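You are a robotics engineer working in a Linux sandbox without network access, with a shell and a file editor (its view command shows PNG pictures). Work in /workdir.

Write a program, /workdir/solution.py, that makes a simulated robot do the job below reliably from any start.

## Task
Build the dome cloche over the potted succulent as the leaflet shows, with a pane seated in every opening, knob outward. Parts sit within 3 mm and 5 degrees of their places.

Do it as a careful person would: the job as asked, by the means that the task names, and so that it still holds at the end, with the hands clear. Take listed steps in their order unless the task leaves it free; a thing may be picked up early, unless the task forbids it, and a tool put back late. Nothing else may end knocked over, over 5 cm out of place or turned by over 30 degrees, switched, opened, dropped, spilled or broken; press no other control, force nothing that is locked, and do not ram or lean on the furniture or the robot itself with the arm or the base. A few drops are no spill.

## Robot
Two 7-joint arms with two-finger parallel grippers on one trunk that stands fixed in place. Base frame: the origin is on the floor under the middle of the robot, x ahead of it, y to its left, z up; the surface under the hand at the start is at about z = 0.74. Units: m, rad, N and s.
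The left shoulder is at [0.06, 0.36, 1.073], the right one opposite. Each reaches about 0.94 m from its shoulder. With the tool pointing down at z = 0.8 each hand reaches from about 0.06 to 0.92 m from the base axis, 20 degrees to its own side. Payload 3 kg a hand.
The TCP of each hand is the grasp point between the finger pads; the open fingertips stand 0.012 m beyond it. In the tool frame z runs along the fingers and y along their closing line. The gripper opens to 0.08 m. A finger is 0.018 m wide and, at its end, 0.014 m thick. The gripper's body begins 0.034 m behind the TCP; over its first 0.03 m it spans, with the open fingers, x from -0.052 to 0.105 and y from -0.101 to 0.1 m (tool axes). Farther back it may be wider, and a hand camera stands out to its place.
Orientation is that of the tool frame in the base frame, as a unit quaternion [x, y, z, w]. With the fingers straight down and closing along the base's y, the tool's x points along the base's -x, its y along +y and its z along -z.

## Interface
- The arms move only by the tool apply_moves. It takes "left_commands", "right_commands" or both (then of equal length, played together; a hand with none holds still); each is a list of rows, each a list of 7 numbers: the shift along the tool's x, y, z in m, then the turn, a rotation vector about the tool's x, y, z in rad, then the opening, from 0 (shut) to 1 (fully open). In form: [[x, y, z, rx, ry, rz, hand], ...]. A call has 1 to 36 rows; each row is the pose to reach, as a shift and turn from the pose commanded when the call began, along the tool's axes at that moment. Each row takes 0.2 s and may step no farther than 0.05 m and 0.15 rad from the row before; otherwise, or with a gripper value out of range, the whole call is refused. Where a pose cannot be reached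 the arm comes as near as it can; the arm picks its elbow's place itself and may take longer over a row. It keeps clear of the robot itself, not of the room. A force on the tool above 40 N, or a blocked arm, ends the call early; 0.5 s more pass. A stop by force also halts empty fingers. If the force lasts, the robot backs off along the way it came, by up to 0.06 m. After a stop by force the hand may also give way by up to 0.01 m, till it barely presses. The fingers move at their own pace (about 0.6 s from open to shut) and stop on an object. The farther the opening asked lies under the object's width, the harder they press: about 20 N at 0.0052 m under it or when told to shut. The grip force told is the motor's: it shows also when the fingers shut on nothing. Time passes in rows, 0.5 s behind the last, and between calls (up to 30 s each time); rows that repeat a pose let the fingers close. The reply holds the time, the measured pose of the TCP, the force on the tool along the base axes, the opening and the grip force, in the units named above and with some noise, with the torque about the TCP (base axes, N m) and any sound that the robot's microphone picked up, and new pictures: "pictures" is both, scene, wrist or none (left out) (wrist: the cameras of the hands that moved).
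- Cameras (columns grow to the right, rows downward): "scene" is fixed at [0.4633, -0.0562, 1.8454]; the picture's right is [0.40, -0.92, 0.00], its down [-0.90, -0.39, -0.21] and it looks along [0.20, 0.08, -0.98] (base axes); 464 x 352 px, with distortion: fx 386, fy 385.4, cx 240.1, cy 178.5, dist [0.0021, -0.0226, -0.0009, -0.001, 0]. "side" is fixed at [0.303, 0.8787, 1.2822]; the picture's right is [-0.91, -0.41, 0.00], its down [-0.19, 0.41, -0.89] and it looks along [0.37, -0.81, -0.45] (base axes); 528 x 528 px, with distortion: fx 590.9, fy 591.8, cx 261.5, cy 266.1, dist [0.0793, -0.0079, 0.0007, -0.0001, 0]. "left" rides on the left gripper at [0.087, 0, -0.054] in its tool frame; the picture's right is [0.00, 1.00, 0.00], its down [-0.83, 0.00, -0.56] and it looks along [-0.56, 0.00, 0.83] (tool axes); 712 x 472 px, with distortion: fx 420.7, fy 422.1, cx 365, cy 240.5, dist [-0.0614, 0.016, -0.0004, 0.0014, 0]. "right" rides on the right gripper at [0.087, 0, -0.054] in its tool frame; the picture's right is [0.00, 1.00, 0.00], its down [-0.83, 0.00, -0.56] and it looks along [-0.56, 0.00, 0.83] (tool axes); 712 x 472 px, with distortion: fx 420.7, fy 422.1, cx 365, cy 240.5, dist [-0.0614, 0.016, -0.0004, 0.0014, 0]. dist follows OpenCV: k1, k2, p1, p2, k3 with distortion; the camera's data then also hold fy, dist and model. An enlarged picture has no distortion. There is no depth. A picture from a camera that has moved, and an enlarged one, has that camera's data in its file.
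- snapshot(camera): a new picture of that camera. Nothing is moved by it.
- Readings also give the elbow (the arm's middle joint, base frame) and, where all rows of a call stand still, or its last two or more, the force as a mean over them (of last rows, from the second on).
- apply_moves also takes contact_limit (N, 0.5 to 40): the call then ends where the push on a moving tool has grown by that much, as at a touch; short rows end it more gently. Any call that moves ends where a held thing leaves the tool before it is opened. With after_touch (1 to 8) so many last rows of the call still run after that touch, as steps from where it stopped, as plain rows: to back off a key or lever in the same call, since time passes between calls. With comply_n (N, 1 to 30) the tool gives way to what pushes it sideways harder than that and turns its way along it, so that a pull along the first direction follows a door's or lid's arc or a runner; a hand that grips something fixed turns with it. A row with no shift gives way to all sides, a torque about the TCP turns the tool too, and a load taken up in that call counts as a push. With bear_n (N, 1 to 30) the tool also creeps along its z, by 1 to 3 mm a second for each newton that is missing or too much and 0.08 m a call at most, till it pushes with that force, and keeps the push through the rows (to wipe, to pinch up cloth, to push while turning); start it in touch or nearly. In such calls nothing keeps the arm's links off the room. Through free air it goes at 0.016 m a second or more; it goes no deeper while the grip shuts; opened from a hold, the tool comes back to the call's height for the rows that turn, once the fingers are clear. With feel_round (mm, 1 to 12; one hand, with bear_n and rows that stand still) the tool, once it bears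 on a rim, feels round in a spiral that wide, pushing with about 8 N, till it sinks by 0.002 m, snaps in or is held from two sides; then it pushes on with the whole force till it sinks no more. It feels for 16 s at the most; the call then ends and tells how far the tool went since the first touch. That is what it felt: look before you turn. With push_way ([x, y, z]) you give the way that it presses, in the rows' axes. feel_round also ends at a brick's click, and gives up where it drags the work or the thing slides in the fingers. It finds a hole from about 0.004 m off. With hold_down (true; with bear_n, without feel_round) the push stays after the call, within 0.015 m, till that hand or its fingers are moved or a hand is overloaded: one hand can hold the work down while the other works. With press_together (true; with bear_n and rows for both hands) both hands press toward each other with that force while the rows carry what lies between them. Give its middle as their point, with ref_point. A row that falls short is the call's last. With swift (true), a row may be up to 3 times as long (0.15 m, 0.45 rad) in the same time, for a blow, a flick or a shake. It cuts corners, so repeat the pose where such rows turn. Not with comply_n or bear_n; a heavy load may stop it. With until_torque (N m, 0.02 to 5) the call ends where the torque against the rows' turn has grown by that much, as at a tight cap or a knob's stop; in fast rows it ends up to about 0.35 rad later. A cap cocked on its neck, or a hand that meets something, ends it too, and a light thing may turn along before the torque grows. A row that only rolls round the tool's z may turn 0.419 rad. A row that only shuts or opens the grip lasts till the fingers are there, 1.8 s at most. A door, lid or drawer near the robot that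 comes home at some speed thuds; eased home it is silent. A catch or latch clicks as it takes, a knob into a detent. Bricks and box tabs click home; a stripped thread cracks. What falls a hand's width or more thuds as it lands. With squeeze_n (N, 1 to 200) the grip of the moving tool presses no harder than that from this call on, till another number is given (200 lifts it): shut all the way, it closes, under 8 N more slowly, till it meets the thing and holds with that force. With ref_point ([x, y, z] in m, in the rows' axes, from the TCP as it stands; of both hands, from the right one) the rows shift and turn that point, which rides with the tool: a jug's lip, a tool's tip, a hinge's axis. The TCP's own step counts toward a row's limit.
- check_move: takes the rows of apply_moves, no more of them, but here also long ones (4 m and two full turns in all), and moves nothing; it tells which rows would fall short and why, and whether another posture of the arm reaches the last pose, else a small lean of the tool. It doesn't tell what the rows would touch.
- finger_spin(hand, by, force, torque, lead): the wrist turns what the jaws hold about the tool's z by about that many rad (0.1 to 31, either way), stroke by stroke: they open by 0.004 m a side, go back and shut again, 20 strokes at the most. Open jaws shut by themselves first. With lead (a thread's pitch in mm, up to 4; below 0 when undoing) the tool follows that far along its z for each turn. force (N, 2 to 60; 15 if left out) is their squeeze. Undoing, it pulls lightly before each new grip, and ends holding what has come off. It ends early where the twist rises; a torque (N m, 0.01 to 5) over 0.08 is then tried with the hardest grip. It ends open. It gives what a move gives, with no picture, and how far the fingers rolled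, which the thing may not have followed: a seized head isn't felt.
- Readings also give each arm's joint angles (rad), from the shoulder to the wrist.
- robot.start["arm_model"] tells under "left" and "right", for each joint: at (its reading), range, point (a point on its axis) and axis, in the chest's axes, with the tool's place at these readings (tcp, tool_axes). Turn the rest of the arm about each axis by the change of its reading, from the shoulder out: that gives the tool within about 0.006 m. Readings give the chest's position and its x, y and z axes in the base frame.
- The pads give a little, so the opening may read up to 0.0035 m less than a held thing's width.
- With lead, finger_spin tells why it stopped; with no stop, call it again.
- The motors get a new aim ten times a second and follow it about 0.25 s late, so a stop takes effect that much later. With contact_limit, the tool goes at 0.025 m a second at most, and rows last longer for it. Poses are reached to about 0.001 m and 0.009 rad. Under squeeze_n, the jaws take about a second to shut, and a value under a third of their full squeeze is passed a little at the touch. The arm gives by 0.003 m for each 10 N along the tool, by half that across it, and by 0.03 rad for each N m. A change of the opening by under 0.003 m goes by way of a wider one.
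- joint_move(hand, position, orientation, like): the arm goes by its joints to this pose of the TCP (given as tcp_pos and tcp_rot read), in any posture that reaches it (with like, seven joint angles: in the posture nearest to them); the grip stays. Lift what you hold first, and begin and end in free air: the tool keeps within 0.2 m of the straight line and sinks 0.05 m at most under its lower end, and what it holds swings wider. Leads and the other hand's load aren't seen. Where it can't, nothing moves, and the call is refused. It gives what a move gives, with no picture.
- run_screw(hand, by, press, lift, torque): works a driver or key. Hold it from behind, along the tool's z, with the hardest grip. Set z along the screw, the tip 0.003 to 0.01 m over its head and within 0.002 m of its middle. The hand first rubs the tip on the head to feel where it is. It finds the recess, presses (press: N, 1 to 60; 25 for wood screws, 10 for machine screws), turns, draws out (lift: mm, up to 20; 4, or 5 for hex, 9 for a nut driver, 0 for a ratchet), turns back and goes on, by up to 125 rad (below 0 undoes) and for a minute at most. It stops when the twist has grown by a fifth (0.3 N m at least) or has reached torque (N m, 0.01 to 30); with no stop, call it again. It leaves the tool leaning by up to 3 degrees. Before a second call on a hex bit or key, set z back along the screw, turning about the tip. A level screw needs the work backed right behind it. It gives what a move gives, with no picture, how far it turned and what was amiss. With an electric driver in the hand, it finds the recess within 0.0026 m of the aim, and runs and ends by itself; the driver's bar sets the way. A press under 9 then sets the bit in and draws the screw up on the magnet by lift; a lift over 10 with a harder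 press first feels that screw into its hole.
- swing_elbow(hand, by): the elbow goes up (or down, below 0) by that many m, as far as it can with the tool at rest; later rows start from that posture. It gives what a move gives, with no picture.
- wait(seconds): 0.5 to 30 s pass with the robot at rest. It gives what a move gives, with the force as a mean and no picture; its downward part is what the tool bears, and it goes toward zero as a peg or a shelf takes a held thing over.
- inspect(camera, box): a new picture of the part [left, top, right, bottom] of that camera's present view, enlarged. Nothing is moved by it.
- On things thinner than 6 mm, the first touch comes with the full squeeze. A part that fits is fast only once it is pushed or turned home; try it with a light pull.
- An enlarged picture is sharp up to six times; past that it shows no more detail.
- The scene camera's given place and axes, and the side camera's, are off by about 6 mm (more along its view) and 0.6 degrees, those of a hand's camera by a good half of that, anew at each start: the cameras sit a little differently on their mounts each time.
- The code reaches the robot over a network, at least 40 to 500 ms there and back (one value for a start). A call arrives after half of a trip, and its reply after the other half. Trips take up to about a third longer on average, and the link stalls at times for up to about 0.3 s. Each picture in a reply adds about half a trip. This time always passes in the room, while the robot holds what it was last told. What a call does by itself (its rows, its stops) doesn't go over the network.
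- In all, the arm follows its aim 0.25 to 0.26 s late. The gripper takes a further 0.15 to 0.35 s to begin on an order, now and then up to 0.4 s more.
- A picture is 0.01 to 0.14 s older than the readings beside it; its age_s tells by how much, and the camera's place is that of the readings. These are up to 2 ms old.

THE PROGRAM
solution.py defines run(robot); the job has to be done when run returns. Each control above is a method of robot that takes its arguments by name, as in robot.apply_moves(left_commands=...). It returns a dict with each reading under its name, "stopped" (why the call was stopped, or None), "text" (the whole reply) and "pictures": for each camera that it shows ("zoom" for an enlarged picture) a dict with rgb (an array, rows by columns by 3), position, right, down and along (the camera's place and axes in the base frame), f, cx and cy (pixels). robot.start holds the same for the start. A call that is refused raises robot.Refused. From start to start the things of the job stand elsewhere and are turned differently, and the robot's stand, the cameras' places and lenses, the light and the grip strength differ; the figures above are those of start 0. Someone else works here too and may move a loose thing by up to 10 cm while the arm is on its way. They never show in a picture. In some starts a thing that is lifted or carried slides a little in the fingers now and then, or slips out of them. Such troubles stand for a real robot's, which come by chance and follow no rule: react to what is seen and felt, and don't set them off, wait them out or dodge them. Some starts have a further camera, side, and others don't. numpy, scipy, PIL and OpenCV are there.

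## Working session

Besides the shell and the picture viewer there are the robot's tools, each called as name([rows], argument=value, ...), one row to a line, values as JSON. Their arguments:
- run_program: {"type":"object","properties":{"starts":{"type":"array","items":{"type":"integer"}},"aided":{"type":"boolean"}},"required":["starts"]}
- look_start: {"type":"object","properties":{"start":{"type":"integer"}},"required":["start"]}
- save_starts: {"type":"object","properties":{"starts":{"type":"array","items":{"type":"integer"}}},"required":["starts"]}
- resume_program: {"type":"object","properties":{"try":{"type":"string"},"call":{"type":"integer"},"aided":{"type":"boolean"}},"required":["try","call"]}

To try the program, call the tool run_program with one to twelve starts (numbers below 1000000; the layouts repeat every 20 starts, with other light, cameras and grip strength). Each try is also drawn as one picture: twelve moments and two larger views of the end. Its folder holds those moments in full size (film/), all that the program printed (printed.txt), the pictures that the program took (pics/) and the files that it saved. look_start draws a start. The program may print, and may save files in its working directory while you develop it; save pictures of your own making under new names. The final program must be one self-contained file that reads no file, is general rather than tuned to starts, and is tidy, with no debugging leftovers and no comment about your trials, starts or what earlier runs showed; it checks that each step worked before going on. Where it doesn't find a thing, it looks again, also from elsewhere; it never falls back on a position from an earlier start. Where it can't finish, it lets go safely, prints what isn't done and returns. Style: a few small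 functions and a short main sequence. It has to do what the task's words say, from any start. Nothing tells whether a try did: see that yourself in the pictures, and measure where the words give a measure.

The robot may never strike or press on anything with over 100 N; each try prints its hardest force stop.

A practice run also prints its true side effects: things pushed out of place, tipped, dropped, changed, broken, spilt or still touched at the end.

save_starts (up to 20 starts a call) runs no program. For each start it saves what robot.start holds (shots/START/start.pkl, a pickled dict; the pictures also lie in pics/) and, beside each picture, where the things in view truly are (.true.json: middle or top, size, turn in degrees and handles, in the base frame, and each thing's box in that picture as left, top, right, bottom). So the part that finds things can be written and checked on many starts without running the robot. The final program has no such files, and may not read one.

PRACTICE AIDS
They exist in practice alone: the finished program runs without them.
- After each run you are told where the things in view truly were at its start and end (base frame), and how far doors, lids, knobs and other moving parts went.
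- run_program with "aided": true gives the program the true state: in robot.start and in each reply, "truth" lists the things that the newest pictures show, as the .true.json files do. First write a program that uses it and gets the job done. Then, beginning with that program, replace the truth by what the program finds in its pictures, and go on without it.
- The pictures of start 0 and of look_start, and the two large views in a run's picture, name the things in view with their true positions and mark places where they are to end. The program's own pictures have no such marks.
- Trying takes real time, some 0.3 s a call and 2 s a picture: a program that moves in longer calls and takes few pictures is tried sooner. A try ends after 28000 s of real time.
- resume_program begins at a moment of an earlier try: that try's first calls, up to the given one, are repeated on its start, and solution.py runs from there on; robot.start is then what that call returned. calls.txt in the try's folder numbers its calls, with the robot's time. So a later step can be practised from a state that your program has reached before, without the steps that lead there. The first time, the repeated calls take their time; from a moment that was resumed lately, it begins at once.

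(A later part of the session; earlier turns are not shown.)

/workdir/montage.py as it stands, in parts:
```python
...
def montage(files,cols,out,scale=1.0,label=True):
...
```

View /workdir/v/a.png

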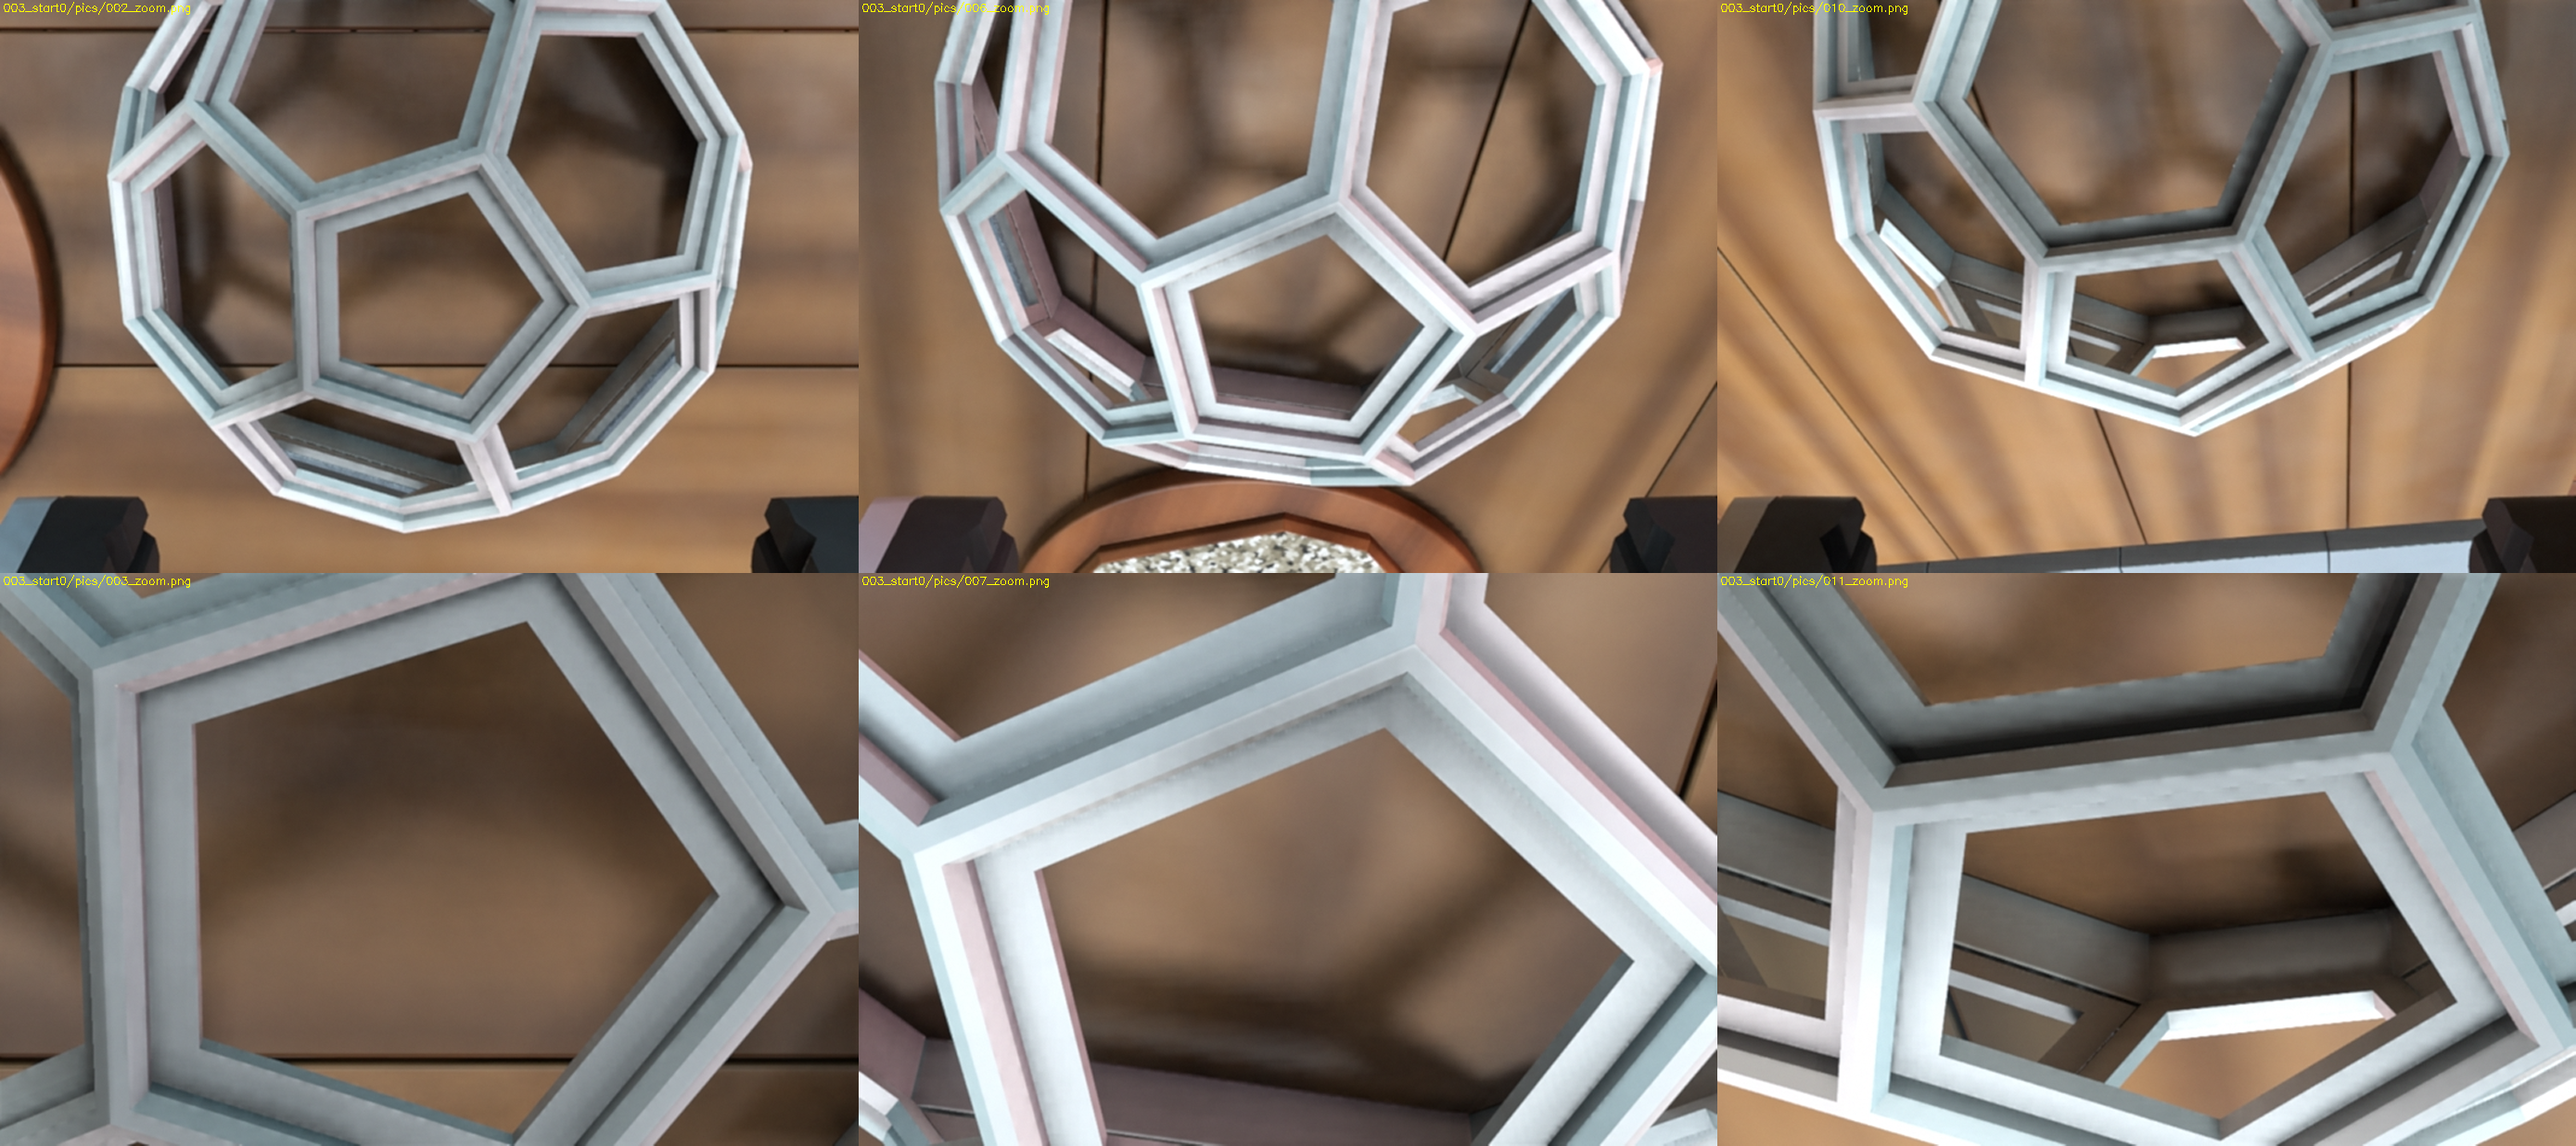

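View /workdir/v/b.png

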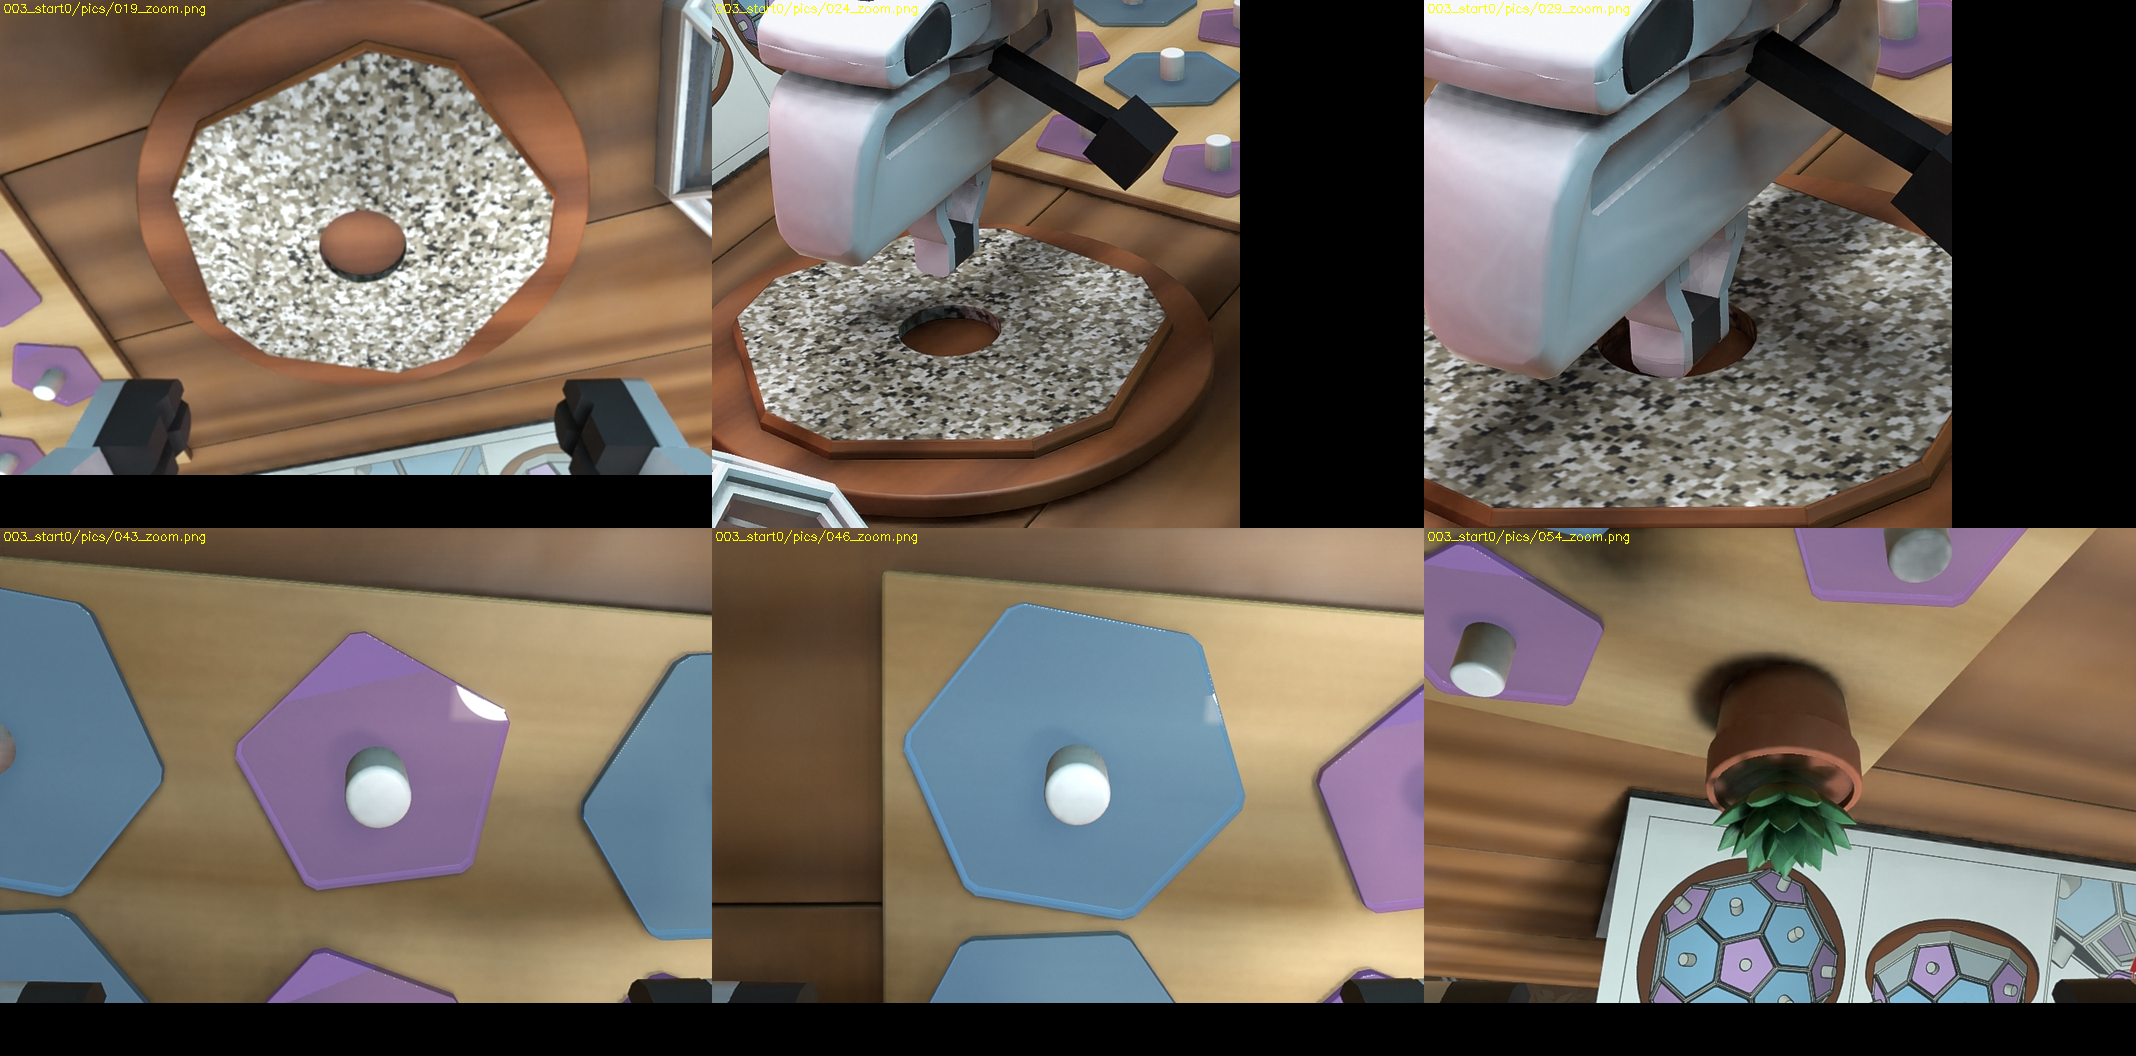

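```bash
cd /workdir; python3 - <<'E'
import pickle,numpy as np
from scipy.spatial.transform import Rotation as Rot
np.set_printoptions(precision=4,suppress=True,linewidth=200)
for s in range(0,20,2):
    d=pickle.load(open(f'shots/{s}/start.pkl','rb'))
    for h in('left','right'):
        c=d['pictures'][h];Rc=np.array([c['right'],c['down'],c['along']]).T
        Rt=np.array(d['arm_model'][h]['tool_axes']).T
        print(s,h,Rt.T@(np.array(c['position'])-d[h+'_tcp_pos']),(Rt.T@Rc).T.ravel(),c['f'],c['fy'],c['cx'],c['cy'],c['dist'][:2])
    c=d['pictures']['scene'];print('   ',c['position'],c['f'],c['along'])
E
cat runs/003_start0/pics/00[1-3]_*.json
```

```text
0 left [ 0.0862  0.0004 -0.054 ] [ 0.0001  1.      0.0017 -0.8274  0.0011 -0.5617 -0.5617 -0.0013  0.8274] 420.7 422.1 365.0 240.5 [-0.0614  0.016 ]
0 right [ 0.0869  0.     -0.0536] [ 0.0001  1.      0.0013 -0.8273  0.0009 -0.5619 -0.5619 -0.0011  0.8273] 420.7 422.1 365.0 240.5 [-0.0614  0.016 ]
    [ 0.4633 -0.0562  1.8454] 386.0 [ 0.1957  0.0843 -0.977 ]
2 left [ 0.0867  0.0006 -0.0538] [-0.001   1.     -0.001  -0.8273 -0.0014 -0.5617 -0.5617  0.0002  0.8273] 420.7 422.1 365.0 240.5 [-0.0614  0.016 ]
2 right [ 0.087  -0.0001 -0.054 ] [-0.0011  1.     -0.0008 -0.8273 -0.0013 -0.5619 -0.5619 -0.      0.8273] 420.7 422.1 365.0 240.5 [-0.0614  0.016 ]
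    [0.5131 0.1398 1.8311] 388.5 [ 0.1704 -0.1413 -0.9752]
4 left [ 0.0873  0.0001 -0.0539] [ 0.0008  1.      0.001  -0.8265  0.0013 -0.563  -0.563  -0.0003  0.8265] 420.7 422.1 365.0 240.5 [-0.0614  0.016 ]
4 right [ 0.0881  0.0001 -0.0533] [ 0.0008  1.      0.0011 -0.8267  0.0013 -0.5628 -0.5628 -0.0005  0.8267] 420.7 422.1 365.0 240.5 [-0.0614  0.016 ]
    [0.4563 0.071  1.8572] 427.8 [ 0.2119  0.0252 -0.977 ]
6 left [ 0.0863 -0.0005 -0.0538] [-0.0008  1.      0.0003 -0.8274 -0.0005 -0.5615 -0.5615 -0.0007  0.8274] 420.7 422.1 365.0 240.5 [-0.0614  0.016 ]
6 right [ 0.0863  0.     -0.054 ] [-0.0006  1.      0.0003 -0.8275 -0.0002 -0.5615 -0.5615 -0.0006  0.8275] 420.7 422.1 365.0 240.5 [-0.0614  0.016 ]
    [0.3891 0.0999 1.8414] 466.9 [ 0.2852  0.0111 -0.9584]
8 left [ 0.0861  0.0005 -0.0539] [ 0.0018  1.     -0.0009 -0.8272  0.001  -0.5619 -0.5619  0.0018  0.8272] 420.7 422.1 365.0 240.5 [-0.0614  0.016 ]
8 right [ 0.0869  0.0003 -0.0542] [ 0.0013  1.     -0.0011 -0.8274  0.0005 -0.5617 -0.5617  0.0018  0.8274] 420.7 422.1 365.0 240.5 [-0.0614  0.016 ]
    [ 0.5148 -0.1367  1.845 ] 352.5 [ 0.2012  0.0952 -0.9749]
10 left [ 0.0865  0.0005 -0.0538] [-0.001   1.     -0.0003 -0.8268 -0.0009 -0.5625 -0.5625 -0.0003  0.8268] 420.7 422.1 365.0 240.5 [-0.0614  0.016 ]
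10 right [ 0.0866  0.0002 -0.0543] [-0.0014  1.     -0.0004 -0.8267 -0.0014 -0.5627 -0.5627 -0.0005  0.8267] 420.7 422.1 365.0 240.5 [-0.0614  0.016 ]
    [ 0.3939 -0.0457  2.1678] 487.9 [ 0.201   0.0726 -0.9769]
12 left [ 0.0866  0.0002 -0.0535] [ 0.0001  1.      0.0003 -0.8266  0.0003 -0.5628 -0.5628 -0.0002  0.8266] 420.7 422.1 365.0 240.5 [-0.0614  0.016 ]
12 right [ 0.0867  0.0001 -0.0541] [ 0.0001  1.      0.0004 -0.8267  0.0003 -0.5627 -0.5627 -0.0003  0.8267] 420.7 422.1 365.0 240.5 [-0.0614  0.016 ]
    [ 0.441  -0.0438  1.8195] 383.4 [ 0.217   0.0849 -0.9725]
14 left [ 0.0871 -0.0004 -0.0538] [-0.0006  1.      0.0003 -0.8272 -0.0003 -0.562  -0.562  -0.0006  0.8272] 420.7 422.1 365.0 240.5 [-0.0614  0.016 ]
14 right [ 0.0866 -0.0002 -0.0541] [-0.0008  1.      0.0002 -0.8272 -0.0005 -0.5619 -0.5619 -0.0006  0.8272] 420.7 422.1 365.0 240.5 [-0.0614  0.016 ]
    [0.5936 0.0636 1.8608] 359.7 [ 0.0717  0.0206 -0.9972]
16 left [ 0.0859 -0.0004 -0.0539] [ 0.001   1.      0.0005 -0.8265  0.0011 -0.5629 -0.5629  0.0003  0.8265] 420.7 422.1 365.0 240.5 [-0.0614  0.016 ]
16 right [ 0.0863  0.0002 -0.054 ] [ 0.0011  1.      0.0007 -0.8264  0.0014 -0.563  -0.563   0.0001  0.8264] 420.7 422.1 365.0 240.5 [-0.0614  0.016 ]
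    [0.5042 0.0755 1.8575] 388.7 [ 0.1755  0.031  -0.984 ]
18 left [ 0.0869 -0.0006 -0.0538] [ 0.0016  1.     -0.001  -0.8271  0.0007 -0.562  -0.562   0.0017  0.8271] 420.7 422.1 365.0 240.5 [-0.0614  0.016 ]
18 right [ 0.0864 -0.0005 -0.0537] [ 0.0015  1.     -0.0013 -0.8271  0.0006 -0.562  -0.562   0.0018  0.8271] 420.7 422.1 365.0 240.5 [-0.0614  0.016 ]
    [ 0.2683 -0.0209  2.1346] 487.9 [ 0.2997  0.0779 -0.9508]
{"position": [0.6765, 0.3893, 1.0254], "right": [-0.0025, 1.0, -0.0006], "down": [0.9565, 0.0025, 0.2917], "along": [0.2916, 0.0001, -0.9565], "f": 420.7, "cx": 365.0, "cy": 240.5, "fy": 422.1, "dist": [-0.0614, 0.016, -0.0004, 0.0014, 0], "model": "radial", "age_s": 0.021}{"position": [0.6764, 0.3892, 1.0255], "right": [-0.0025, 1.0, -0.0003], "down": [0.9564, 0.0025, 0.2921], "along": [0.2921, 0.0004, -0.9564], "f": 657.2, "cx": 356.4, "cy": 237.9, "age_s": 0.034}{"position": [0.6764, 0.3892, 1.0255], "right": [-0.0026, 1.0, -0.0004], "down": [0.9564, 0.0025, 0.2921], "along": [0.2921, 0.0004, -0.9564], "f": 1665.1, "cx": 356.1, "cy": 239.2, "age_s": 0.047}
```

```bash
cd /workdir; cat > meas.py <<'E'
import numpy as np, cv2, json
from scipy.spatial.transform import Rotation as Rot
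from scipy.optimize import least_squares
from scipy.ndimage import map_coordinates, gaussian_filter1d
np.set_printoptions(precision=4,suppress=True,linewidth=200)
def Rz(a): return Rot.from_rotvec([0,0,a]).as_matrix()
def unit(v): return v/np.linalg.norm(v,axis=-1,keepdims=True)
def load(path):
    d=json.load(open(path+'.json'));d['rgb']=cv2.imread(path+'.png')[:,:,::-1].copy();return d
class Cam:
    def __init__(s,d,he=np.zeros(6),asp=1.0):
        R=np.array([d['right'],d['down'],d['along']]).T;u,_,v=np.linalg.svd(R);R=u@v
        s.p=np.array(d['position'])+R@he[:3];s.R=R@Rot.from_rotvec(he[3:6]).as_matrix()
        s.f=np.array([d['f'],d.get('fy',d['f']*asp)]);s.c=np.array([d['cx'],d['cy']]);s.k=d.get('dist',[0]*5);s.rgb=d['rgb']
        if len(he)>6 and 'dist' not in d: s.c=s.c+he[6:8]
    def px(s,P):
        q=(P-s.p)@s.R;x=q[...,0]/q[...,2];y=q[...,1]/q[...,2];r=x*x+y*y;k1,k2,p1,p2,k3=s.k
        g=1+r*(k1+r*(k2+r*k3))
        return np.stack([x*g+2*p1*x*y+p2*(r+2*x*x),y*g+p1*(r+2*y*y)+2*p2*x*y],-1)*s.f+s.c
def faces():
    t=np.arctan(2);E=3/ (2*np.sin(t/2))
    top=np.array([0,0,E]);up=lambda k:E*np.array([np.sin(t)*np.cos(k*2*np.pi/5),np.sin(t)*np.sin(k*2*np.pi/5),np.cos(t)])
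    lo=lambda k:up(k)*[1,1,-1]
    th=lambda u,v:(2*u+v)/3
    F=[('p',np.array([th(top,up(k)) for k in range(5)]))]
    for k in range(5):
        u,v=up(k),up(k+1)
        F.append(('h',np.array([th(top,u),th(u,top),th(u,v),th(v,u),th(v,top),th(top,v)])))
        F.append(('p',np.array([th(u,w) for w in(top,up(k-1),lo(k-.5),lo(k+.5),v)])))
        F.append(('t',np.array([th(u,v),th(u,lo(k+.5)),th(v,lo(k+.5)),th(v,u)])))
    return F
FACES=faces();ZCUT=min(f[:,2].min() for _,f in FACES)
def inset(P,i,d):
    n=unit(np.cross(P[1]-P[0],P[2]-P[1]));e=unit(np.roll(P,-1,0)-P);m=np.cross(n,e);m0=np.roll(m,1,0)
    return P+i*(m+m0)/(1+(m*m0).sum(1))[:,None]-d*n
def strip(A,B): return [np.array([A[i],A[(i+1)%len(A)],B[(i+1)%len(A)],B[i]]) for i in range(len(A))]
def hits(o,P,Q,eps=3e-4):
    d=P-o;L=np.linalg.norm(d,axis=1);d=d/L[:,None];V=Q-o
    N=np.cross(V,np.roll(V,-1,1));n=np.cross(Q[:,2]-Q[:,0],Q[:,3]-Q[:,1])
    s=np.stack([d@N[:,k].T for k in range(4)]);ins=(s.min(0)>=0)|(s.max(0)<=0)
    with np.errstate(all='ignore'): t=(n*V[:,0]).sum(1)/(d@n.T)
    t=np.where(ins&(t>0),t,np.inf)
    return t.min(1),t.argmin(1),L
E
cat > fitframe.py <<'E'
from meas import *
import sys,pickle
G0=dict(a=45.,zc=20.,pc=2.2,pd1=2.5,pd2=5.,pl=8.,pd3=8.,hc=2.2,hd1=2.5,hd2=5.,hl=8.,hd3=8.,sk=0.)
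def mesh(g):
    g={k:v/1000 for k,v in g.items()};Q=[];S=[];tag=[]
    sh=np.array([0,0,g['zc']-ZCUT*g['a']])
    for k,P in FACES:
        P=P*g['a']+sh;j='p' if k=='p' else 'h'
        prof=[(0,0),(g[j+'c'],g[j+'d1']),(g[j+'c'],g[j+'d2']),(g[j+'l'],g[j+'d2']),(g[j+'l'],g[j+'d3']),(2.5e-3,g[j+'d3'])]
        rings=[inset(P,*q) for q in prof]
        for A,B in zip(rings,rings[1:]):Q+=strip(A,B)
        for i,A in enumerate(rings[:5]):
            if k=='t' and i>0: continue
            for m in range(len(A)):S.append([A[m],A[(m+1)%len(A)]]);tag.append(k+str(i))
        if k=='t':Q.append(rings[1])
    B=np.concatenate([P[P[:,2]<ZCUT+1e-6] for k,P in FACES if k=='p'])*g['a']+sh
    B=B[np.argsort(np.arctan2(B[:,1],B[:,0]))];B0=inset(B,-g['sk'],g['zc'])
    Q+=strip(B0,B)
    for m in range(10):S.append([B0[m],B0[(m+1)%10]]);tag.append('foot')
    return np.array(Q),np.array(S),np.array(tag)
def world(X,pose): return X@Rz(pose[3]).T+pose[:3]
def match(cam,Q,S,tag,rng,silonly,n=12):
    t=np.linspace(.15,.85,n);P=S[:,0,None]+t[:,None]*(S[:,1]-S[:,0])[:,None]
    tt,_,L=hits(cam.p,P.reshape(-1,3),Q);vis=(tt>L-3e-4).reshape(-1,n)
    side=unit(np.cross(S[:,1]-S[:,0],S[:,0]-cam.p))[:,None]
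    sil=[np.isinf(hits(cam.p,(P+sg*side*1e-4).reshape(-1,3),Q)[0]).reshape(-1,n)&np.isinf(hits(cam.p,(P+sg*side*15e-4).reshape(-1,3),Q)[0]).reshape(-1,n) for sg in(1,-1)]
    U=cam.px(P);N=unit(cam.px(P+side*1e-4)-U);sc=np.linalg.norm(cam.px(P+side*1e-3)-U,axis=-1)
    h,w=cam.rgb.shape[:2];vis&=(U[...,0]>12)&(U[...,0]<w-12)&(U[...,1]>12)&(U[...,1]<h-12)
    out=[];img=cam.rgb.astype(float)
    for i in range(len(S)):
        issil=(sil[0][i]|sil[1][i])&vis[i]
        ok=issil if (silonly or issil.sum()>=4) else vis[i]
        for half in(slice(0,n//2),slice(n//2,n)):
            m=np.zeros(n,bool);m[half]=ok[half]
            if m.sum()<3:continue
            r=rng*sc[i].mean();o=np.arange(-r-4,r+4.01,.25);pts=U[i,m][:,None]+o[:,None]*N[i,m][:,None]
            if issil.sum()>=4:
                pr=map_coordinates(img[...,2]*1.3-img[...,0]*.3,[pts[...,1],pts[...,0]],order=1,mode='nearest').mean(0)
                gr=gaussian_filter1d(pr,2.5,order=1)*4*(-1 if sil[0][i,m].any() else 1)
            else:
                gr=np.linalg.norm([gaussian_filter1d(map_coordinates(img[...,c],[pts[...,1],pts[...,0]],order=1,mode='nearest').mean(0),2.5,order=1)*4 for c in range(3)],axis=0)/1.7
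            k=16+np.argmax(gr[16:-16])
            if gr[k]<3 or gr[k]<gr[k-1] or gr[k]<gr[k+1]:continue
            dk=.5*(gr[k-1]-gr[k+1])/(gr[k-1]-2*gr[k]+gr[k+1]-1e-9)
            out.append((i,t[m].mean(),U[i,m].mean(0)*0+cam.px(S[i,0]+t[m].mean()*(S[i,1]-S[i,0]))+N[i,m].mean(0)*(o[k]+dk*.25),N[i,m].mean(0),sc[i].mean(),issil.sum()>=4))
    return [np.array(x) for x in zip(*out)]
if __name__=='__main__':
    pics=[load('runs/003_start0/pics/'+n) for n in '001_left 002_zoom 003_zoom 004_left 006_zoom 007_zoom 008_left 010_zoom 011_zoom 012_left 014_zoom 015_zoom'.split()]
    g=dict(G0);g['zc']=103.5-(FACES[0][1][0,2]-ZCUT)*45;print(g)
    pose=np.array([.74,.389,.74,np.radians(90-1)]);he=np.zeros(9)
    for it,(rng,silonly,free) in enumerate([(5,1,[]),(4,1,[]),(3,1,[]),(2,1,['a','zc','pl','hl','pd2','hd2','pd3','hd3']),(1.5,1,['a','zc','pl','hl','pd2','hd2','pd3','hd3'])]+[(r,0,list(g)) for r in(1,.8,.7,.6,.5,.5)]):
        Q,S,tag=mesh(g);M=[match(Cam(d,he,1+he[8]),world(Q,pose),world(S,pose),tag,rng,silonly) for d in pics]
        def res(x):
            gg=dict(g);gg.update(zip(free,x[13:]));S=world(mesh(gg)[1],x[:4]);r=[]
            for d,(i,t,U,N,sc,_) in zip(pics,M):
                r.append(((Cam(d,x[4:13],1+x[12]).px(S[i,0]+t[:,None]*(S[i,1]-S[i,0]))-U)*N).sum(1)/sc)
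            return np.concatenate(r+[x[4:7]/.03,x[7:10]/.05,x[10:12]/5,x[12:13]/.03])
        x=np.r_[pose,he,[g[k] for k in free]]
        o=least_squares(res,x,loss='cauchy',f_scale=max(.08,rng/8),x_scale='jac',max_nfev=12);x=o.x
        pose,he=x[:4],x[4:13];g.update(zip(free,x[13:]))
        print(it,len(o.fun),'mad %.3f'%np.median(abs(o.fun)),pose,he,{k:round(float(v),2) for k,v in g.items()})
    pickle.dump((g,pose,he),open('framefit.pkl','wb'))
    T=np.concatenate([tag[m[0]] for m in M]);r=o.fun[:len(T)]
    for k in np.unique(T):print(k,(T==k).sum(),'%.3f'%np.median(abs(r[T==k])))
    Q,S,tag=mesh(g);Q=world(Q,pose);S=world(S,pose);ims=[]
    for d in(pics[2],pics[5],pics[7],pics[8]):
        cam=Cam(d,he,1+he[8]);im=cv2.resize(d['rgb'][:,:,::-1],None,fx=1.5,fy=1.5,interpolation=cv2.INTER_CUBIC)
        t=np.linspace(0,1,15);P=(S[:,0,None]+t[:,None]*(S[:,1]-S[:,0])[:,None]).reshape(-1,3);tt,_,L=hits(cam.p,P,Q)
        for u in cam.px(P[tt>L-3e-4]):cv2.circle(im,tuple(np.round(((u+.5)*1.5-.5)*16).astype(int)),16,(0,0,255),-1,16,4)
        ims.append(im)
    from montage import montage;montage(ims,2,'v/a.png')
E
time python3 fitframe.py
```

```text
{'a': 45.0, 'zc': np.float64(17.904913533436172), 'pc': 2.2, 'pd1': 2.5, 'pd2': 5.0, 'pl': 8.0, 'pd3': 8.0, 'hc': 2.2, 'hd1': 2.5, 'hd2': 5.0, 'hl': 8.0, 'hd3': 8.0, 'sk': 0.0}
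0 908 mad 0.381 [0.7401 0.386  0.7404 1.5654] [-0.004   0.0022  0.0027 -0.0052  0.0037 -0.0031  0.228   0.1914  0.0013] {'a': 45.0, 'zc': 17.9, 'pc': 2.2, 'pd1': 2.5, 'pd2': 5.0, 'pl': 8.0, 'pd3': 8.0, 'hc': 2.2, 'hd1': 2.5, 'hd2': 5.0, 'hl': 8.0, 'hd3': 8.0, 'sk': 0.0}
1 964 mad 0.219 [0.7401 0.3858 0.7398 1.5571] [-0.0033  0.0017  0.0034 -0.0068 -0.0008  0.0054  0.1736  0.1108  0.0019] {'a': 45.0, 'zc': 17.9, 'pc': 2.2, 'pd1': 2.5, 'pd2': 5.0, 'pl': 8.0, 'pd3': 8.0, 'hc': 2.2, 'hd1': 2.5, 'hd2': 5.0, 'hl': 8.0, 'hd3': 8.0, 'sk': 0.0}
2 956 mad 0.202 [0.7402 0.3858 0.7397 1.5581] [-0.0033  0.0017  0.0035 -0.0068 -0.0006  0.0045  0.2084  0.1603  0.0016] {'a': 45.0, 'zc': 17.9, 'pc': 2.2, 'pd1': 2.5, 'pd2': 5.0, 'pl': 8.0, 'pd3': 8.0, 'hc': 2.2, 'hd1': 2.5, 'hd2': 5.0, 'hl': 8.0, 'hd3': 8.0, 'sk': 0.0}
3 952 mad 0.103 [0.7402 0.3857 0.7411 1.559 ] [-0.0031  0.003  -0.0001 -0.0027 -0.0014  0.003   0.2303  0.1982  0.0008] {'a': 45.77, 'zc': 15.7, 'pc': 2.2, 'pd1': 2.5, 'pd2': 4.76, 'pl': 8.47, 'pd3': 7.93, 'hc': 2.2, 'hd1': 2.5, 'hd2': 4.69, 'hl': 8.53, 'hd3': 8.0, 'sk': 0.0}
4 942 mad 0.090 [0.7402 0.3857 0.7411 1.5595] [-0.0031  0.003  -0.0001 -0.0027 -0.0013  0.0024  0.2387  0.2193  0.0006] {'a': 45.79, 'zc': 15.62, 'pc': 2.2, 'pd1': 2.5, 'pd2': 4.76, 'pl': 8.5, 'pd3': 7.94, 'hc': 2.2, 'hd1': 2.5, 'hd2': 4.7, 'hl': 8.54, 'hd3': 8.0, 'sk': 0.0}
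5 2428 mad 0.128 [0.7402 0.3858 0.7416 1.5617] [-0.0033  0.0029  0.0006 -0.0033 -0.      0.0003  0.2473  0.294   0.0009] {'a': 45.67, 'zc': 15.2, 'pc': 2.56, 'pd1': 2.5, 'pd2': 4.9, 'pl': 8.53, 'pd3': 8.01, 'hc': 2.69, 'hd1': 2.74, 'hd2': 4.89, 'hl': 8.61, 'hd3': 7.91, 'sk': -0.16}
6 2457 mad 0.105 [0.7402 0.3857 0.75   1.5613] [-0.0033  0.0029  0.0004 -0.0031 -0.0003  0.0008  0.2618  0.3304  0.0007] {'a': 45.72, 'zc': 6.74, 'pc': 2.95, 'pd1': 2.42, 'pd2': 4.96, 'pl': 8.52, 'pd3': 8.01, 'hc': 3.48, 'hd1': 2.32, 'hd2': 4.89, 'hl': 8.62, 'hd3': 7.9, 'sk': -5.04}
7 2491 mad 0.085 [0.7402 0.3858 1.5346 1.5626] [-0.0034  0.0029  0.0002 -0.0032  0.0002 -0.0004  0.2723  0.3335  0.0006] {'a': 45.75, 'zc': -777.9, 'pc': 3.52, 'pd1': 2.25, 'pd2': 4.91, 'pl': 8.54, 'pd3': 7.99, 'hc': 3.65, 'hd1': 2.17, 'hd2': 4.86, 'hl': 8.62, 'hd3': 7.9, 'sk': -444.17}
8 2467 mad 0.083 [0.7402 0.3858 1.5346 1.5626] [-0.0034  0.0029  0.0002 -0.0032  0.0002 -0.0004  0.2723  0.3335  0.0006] {'a': 45.75, 'zc': -777.9, 'pc': 3.52, 'pd1': 2.25, 'pd2': 4.91, 'pl': 8.54, 'pd3': 7.99, 'hc': 3.65, 'hd1': 2.17, 'hd2': 4.86, 'hl': 8.62, 'hd3': 7.9, 'sk': -444.17}
9 2467 mad 0.082 [0.7402 0.3858 1.5346 1.5626] [-0.0034  0.0029  0.0002 -0.0032  0.0002 -0.0004  0.2723  0.3335  0.0006] {'a': 45.75, 'zc': -777.9, 'pc': 3.52, 'pd1': 2.25, 'pd2': 4.91, 'pl': 8.54, 'pd3': 7.99, 'hc': 3.65, 'hd1': 2.17, 'hd2': 4.86, 'hl': 8.62, 'hd3': 7.9, 'sk': -444.17}
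10 2467 mad 0.082 [0.7402 0.3858 1.5346 1.5626] [-0.0034  0.0029  0.0002 -0.0032  0.0002 -0.0004  0.2723  0.3335  0.0006] {'a': 45.75, 'zc': -777.9, 'pc': 3.52, 'pd1': 2.25, 'pd2': 4.91, 'pl': 8.54, 'pd3': 7.99, 'hc': 3.65, 'hd1': 2.17, 'hd2': 4.86, 'hl': 8.62, 'hd3': 7.9, 'sk': -444.17}
foot 3 0.556
h0 360 0.070
h1 341 0.088
h2 222 0.077
h3 365 0.061
h4 192 0.095
p0 265 0.085
p1 166 0.097
p2 100 0.078
p3 199 0.085
p4 133 0.106
t0 112 0.060
real	0m39.487s
user	1m4.148s
sys	0m6.967s
```

View /workdir/v/a.png

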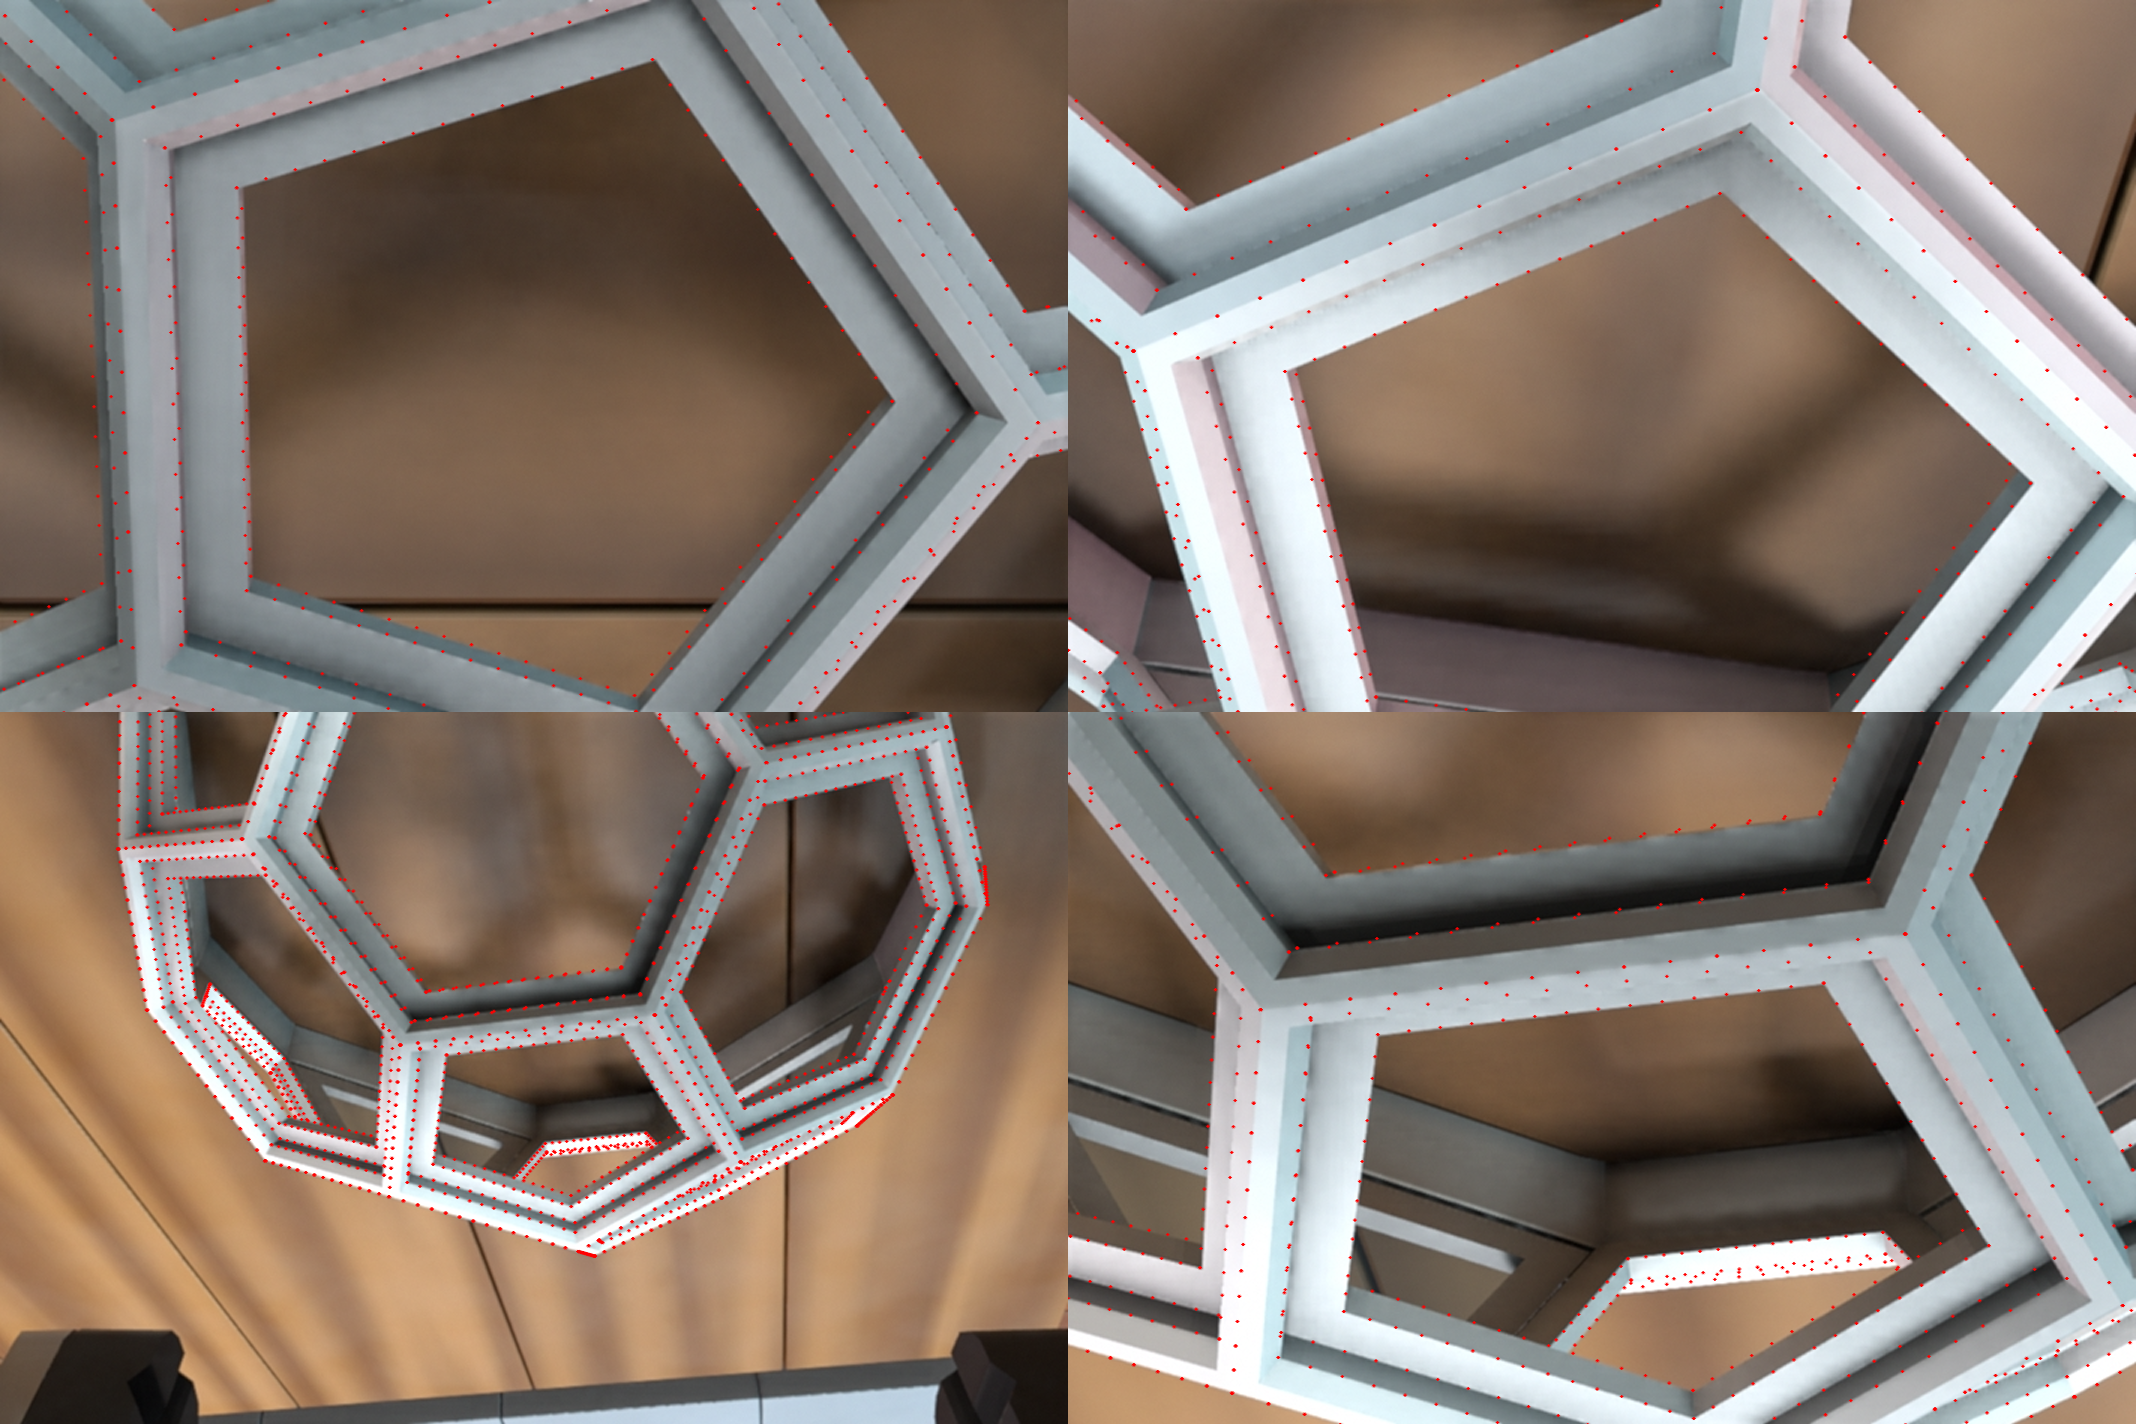

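```bash
cd /workdir; python3 - <<'E'
import re
s=open('fitframe.py').read()
s=s.replace("G0=dict(a=45.,zc=20.,pc=2.2,pd1=2.5,pd2=5.,pl=8.,pd3=8.,hc=2.2,hd1=2.5,hd2=5.,hl=8.,hd3=8.,sk=0.)","G0=dict(a=45.75,zc=16.7,pb=2.,hb=2.,pc=3.6,pd1=2.2,pd2=4.9,pl=8.55,pd3=8.,hc=3.6,hd1=2.2,hd2=4.9,hl=8.6,hd3=8.,sk=0.)")
s=s.replace("prof=[(0,0),(g[j+'c']","prof=[(0,0),(g[j+'b'],0),(g[j+'c']").replace("rings[:5]","rings[:6]").replace("Q.append(rings[1])","Q.append(rings[2])")
s=s.replace("g['zc']=103.5-(FACES[0][1][0,2]-ZCUT)*45;","").replace("pose=np.array([.74,.389,.74,np.radians(90-1)]);he=np.zeros(9)","pose=np.array([.7402,.3858,.74,1.5626]);he=np.array([-0.0034,0.0029,0.0002,-0.0032,0.0002,-0.0004,0.27,0.33,0.0006,0,0])")
s=re.sub(r"enumerate\(\[\(5,1.*\):\n","enumerate([(r,0,[k for k in g if k!='sk']) for r in(.7,.6,.5,.4,.4)]):\n",s)
s=s.replace("x[13:]","x[15:]").replace("x[4:13]","x[4:15]").replace("x[12:13]/.03]","x[12:13]/.03,x[13:15]/5,(x[2:3]-.74)*1e5]")
open('fitframe.py','w').write(s)
s=open('meas.py').read()
s=s.replace("s.c=s.c+he[6:8]","s.c=s.c+he[6:8]\n        elif len(he)>9: s.c=s.c+he[9:11]")
open('meas.py','w').write(s)
E
python3 fitframe.py | tail -19; python3 -c "
from meas import *
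print(ZCUT,FACES[0][1][0,2],(FACES[0][1][0,2]-ZCUT)*45.75)"
```

```text
0 2960 mad 0.078 [0.7402 0.3858 0.74   1.5635] [-0.0035  0.0029  0.0002 -0.0027 -0.0002 -0.0013 -0.4874 -0.0235  0.0005 -0.4982 -0.2505] {'a': 45.77, 'zc': 16.6, 'pb': 2.07, 'hb': 2.06, 'pc': 3.58, 'pd1': 2.19, 'pd2': 4.89, 'pl': 8.54, 'pd3': 7.98, 'hc': 3.62, 'hd1': 2.18, 'hd2': 4.86, 'hl': 8.61, 'hd3': 7.9, 'sk': 0.0}
1 2946 mad 0.075 [0.7402 0.3858 0.74   1.5637] [-0.0035  0.0029  0.0001 -0.0026 -0.0001 -0.0015 -0.4952 -0.0442  0.0004 -0.5039 -0.2681] {'a': 45.78, 'zc': 16.56, 'pb': 2.07, 'hb': 2.06, 'pc': 3.58, 'pd1': 2.18, 'pd2': 4.89, 'pl': 8.54, 'pd3': 7.97, 'hc': 3.64, 'hd1': 2.16, 'hd2': 4.85, 'hl': 8.61, 'hd3': 7.9, 'sk': 0.0}
2 2929 mad 0.074 [0.7402 0.3858 0.74   1.5638] [-0.0035  0.0029  0.0001 -0.0026 -0.0001 -0.0015 -0.4921 -0.0491  0.0004 -0.4954 -0.2714] {'a': 45.8, 'zc': 16.55, 'pb': 2.07, 'hb': 2.06, 'pc': 3.58, 'pd1': 2.18, 'pd2': 4.89, 'pl': 8.54, 'pd3': 7.97, 'hc': 3.65, 'hd1': 2.15, 'hd2': 4.85, 'hl': 8.61, 'hd3': 7.89, 'sk': 0.0}
3 2915 mad 0.072 [0.7402 0.3858 0.74   1.5639] [-0.0035  0.0029  0.     -0.0026 -0.0001 -0.0016 -0.4978 -0.0601  0.0004 -0.494  -0.2739] {'a': 45.8, 'zc': 16.55, 'pb': 2.07, 'hb': 2.06, 'pc': 3.58, 'pd1': 2.16, 'pd2': 4.88, 'pl': 8.54, 'pd3': 7.95, 'hc': 3.66, 'hd1': 2.13, 'hd2': 4.84, 'hl': 8.61, 'hd3': 7.88, 'sk': 0.0}
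4 2922 mad 0.072 [0.7402 0.3858 0.74   1.5639] [-0.0035  0.0029  0.     -0.0026 -0.0001 -0.0015 -0.4908 -0.0632  0.0004 -0.4899 -0.2764] {'a': 45.8, 'zc': 16.55, 'pb': 2.07, 'hb': 2.06, 'pc': 3.58, 'pd1': 2.16, 'pd2': 4.88, 'pl': 8.54, 'pd3': 7.95, 'hc': 3.65, 'hd1': 2.13, 'hd2': 4.84, 'hl': 8.61, 'hd3': 7.88, 'sk': 0.0}
foot 6 0.162
h0 368 0.069
h1 326 0.069
h2 304 0.079
h3 222 0.074
h4 355 0.061
h5 190 0.099
p0 260 0.074
p1 194 0.096
p2 156 0.065
p3 99 0.075
p4 193 0.071
p5 126 0.079
t0 111 0.069
0.4253254041760201 2.3274384367663274 87.02167124100656
```

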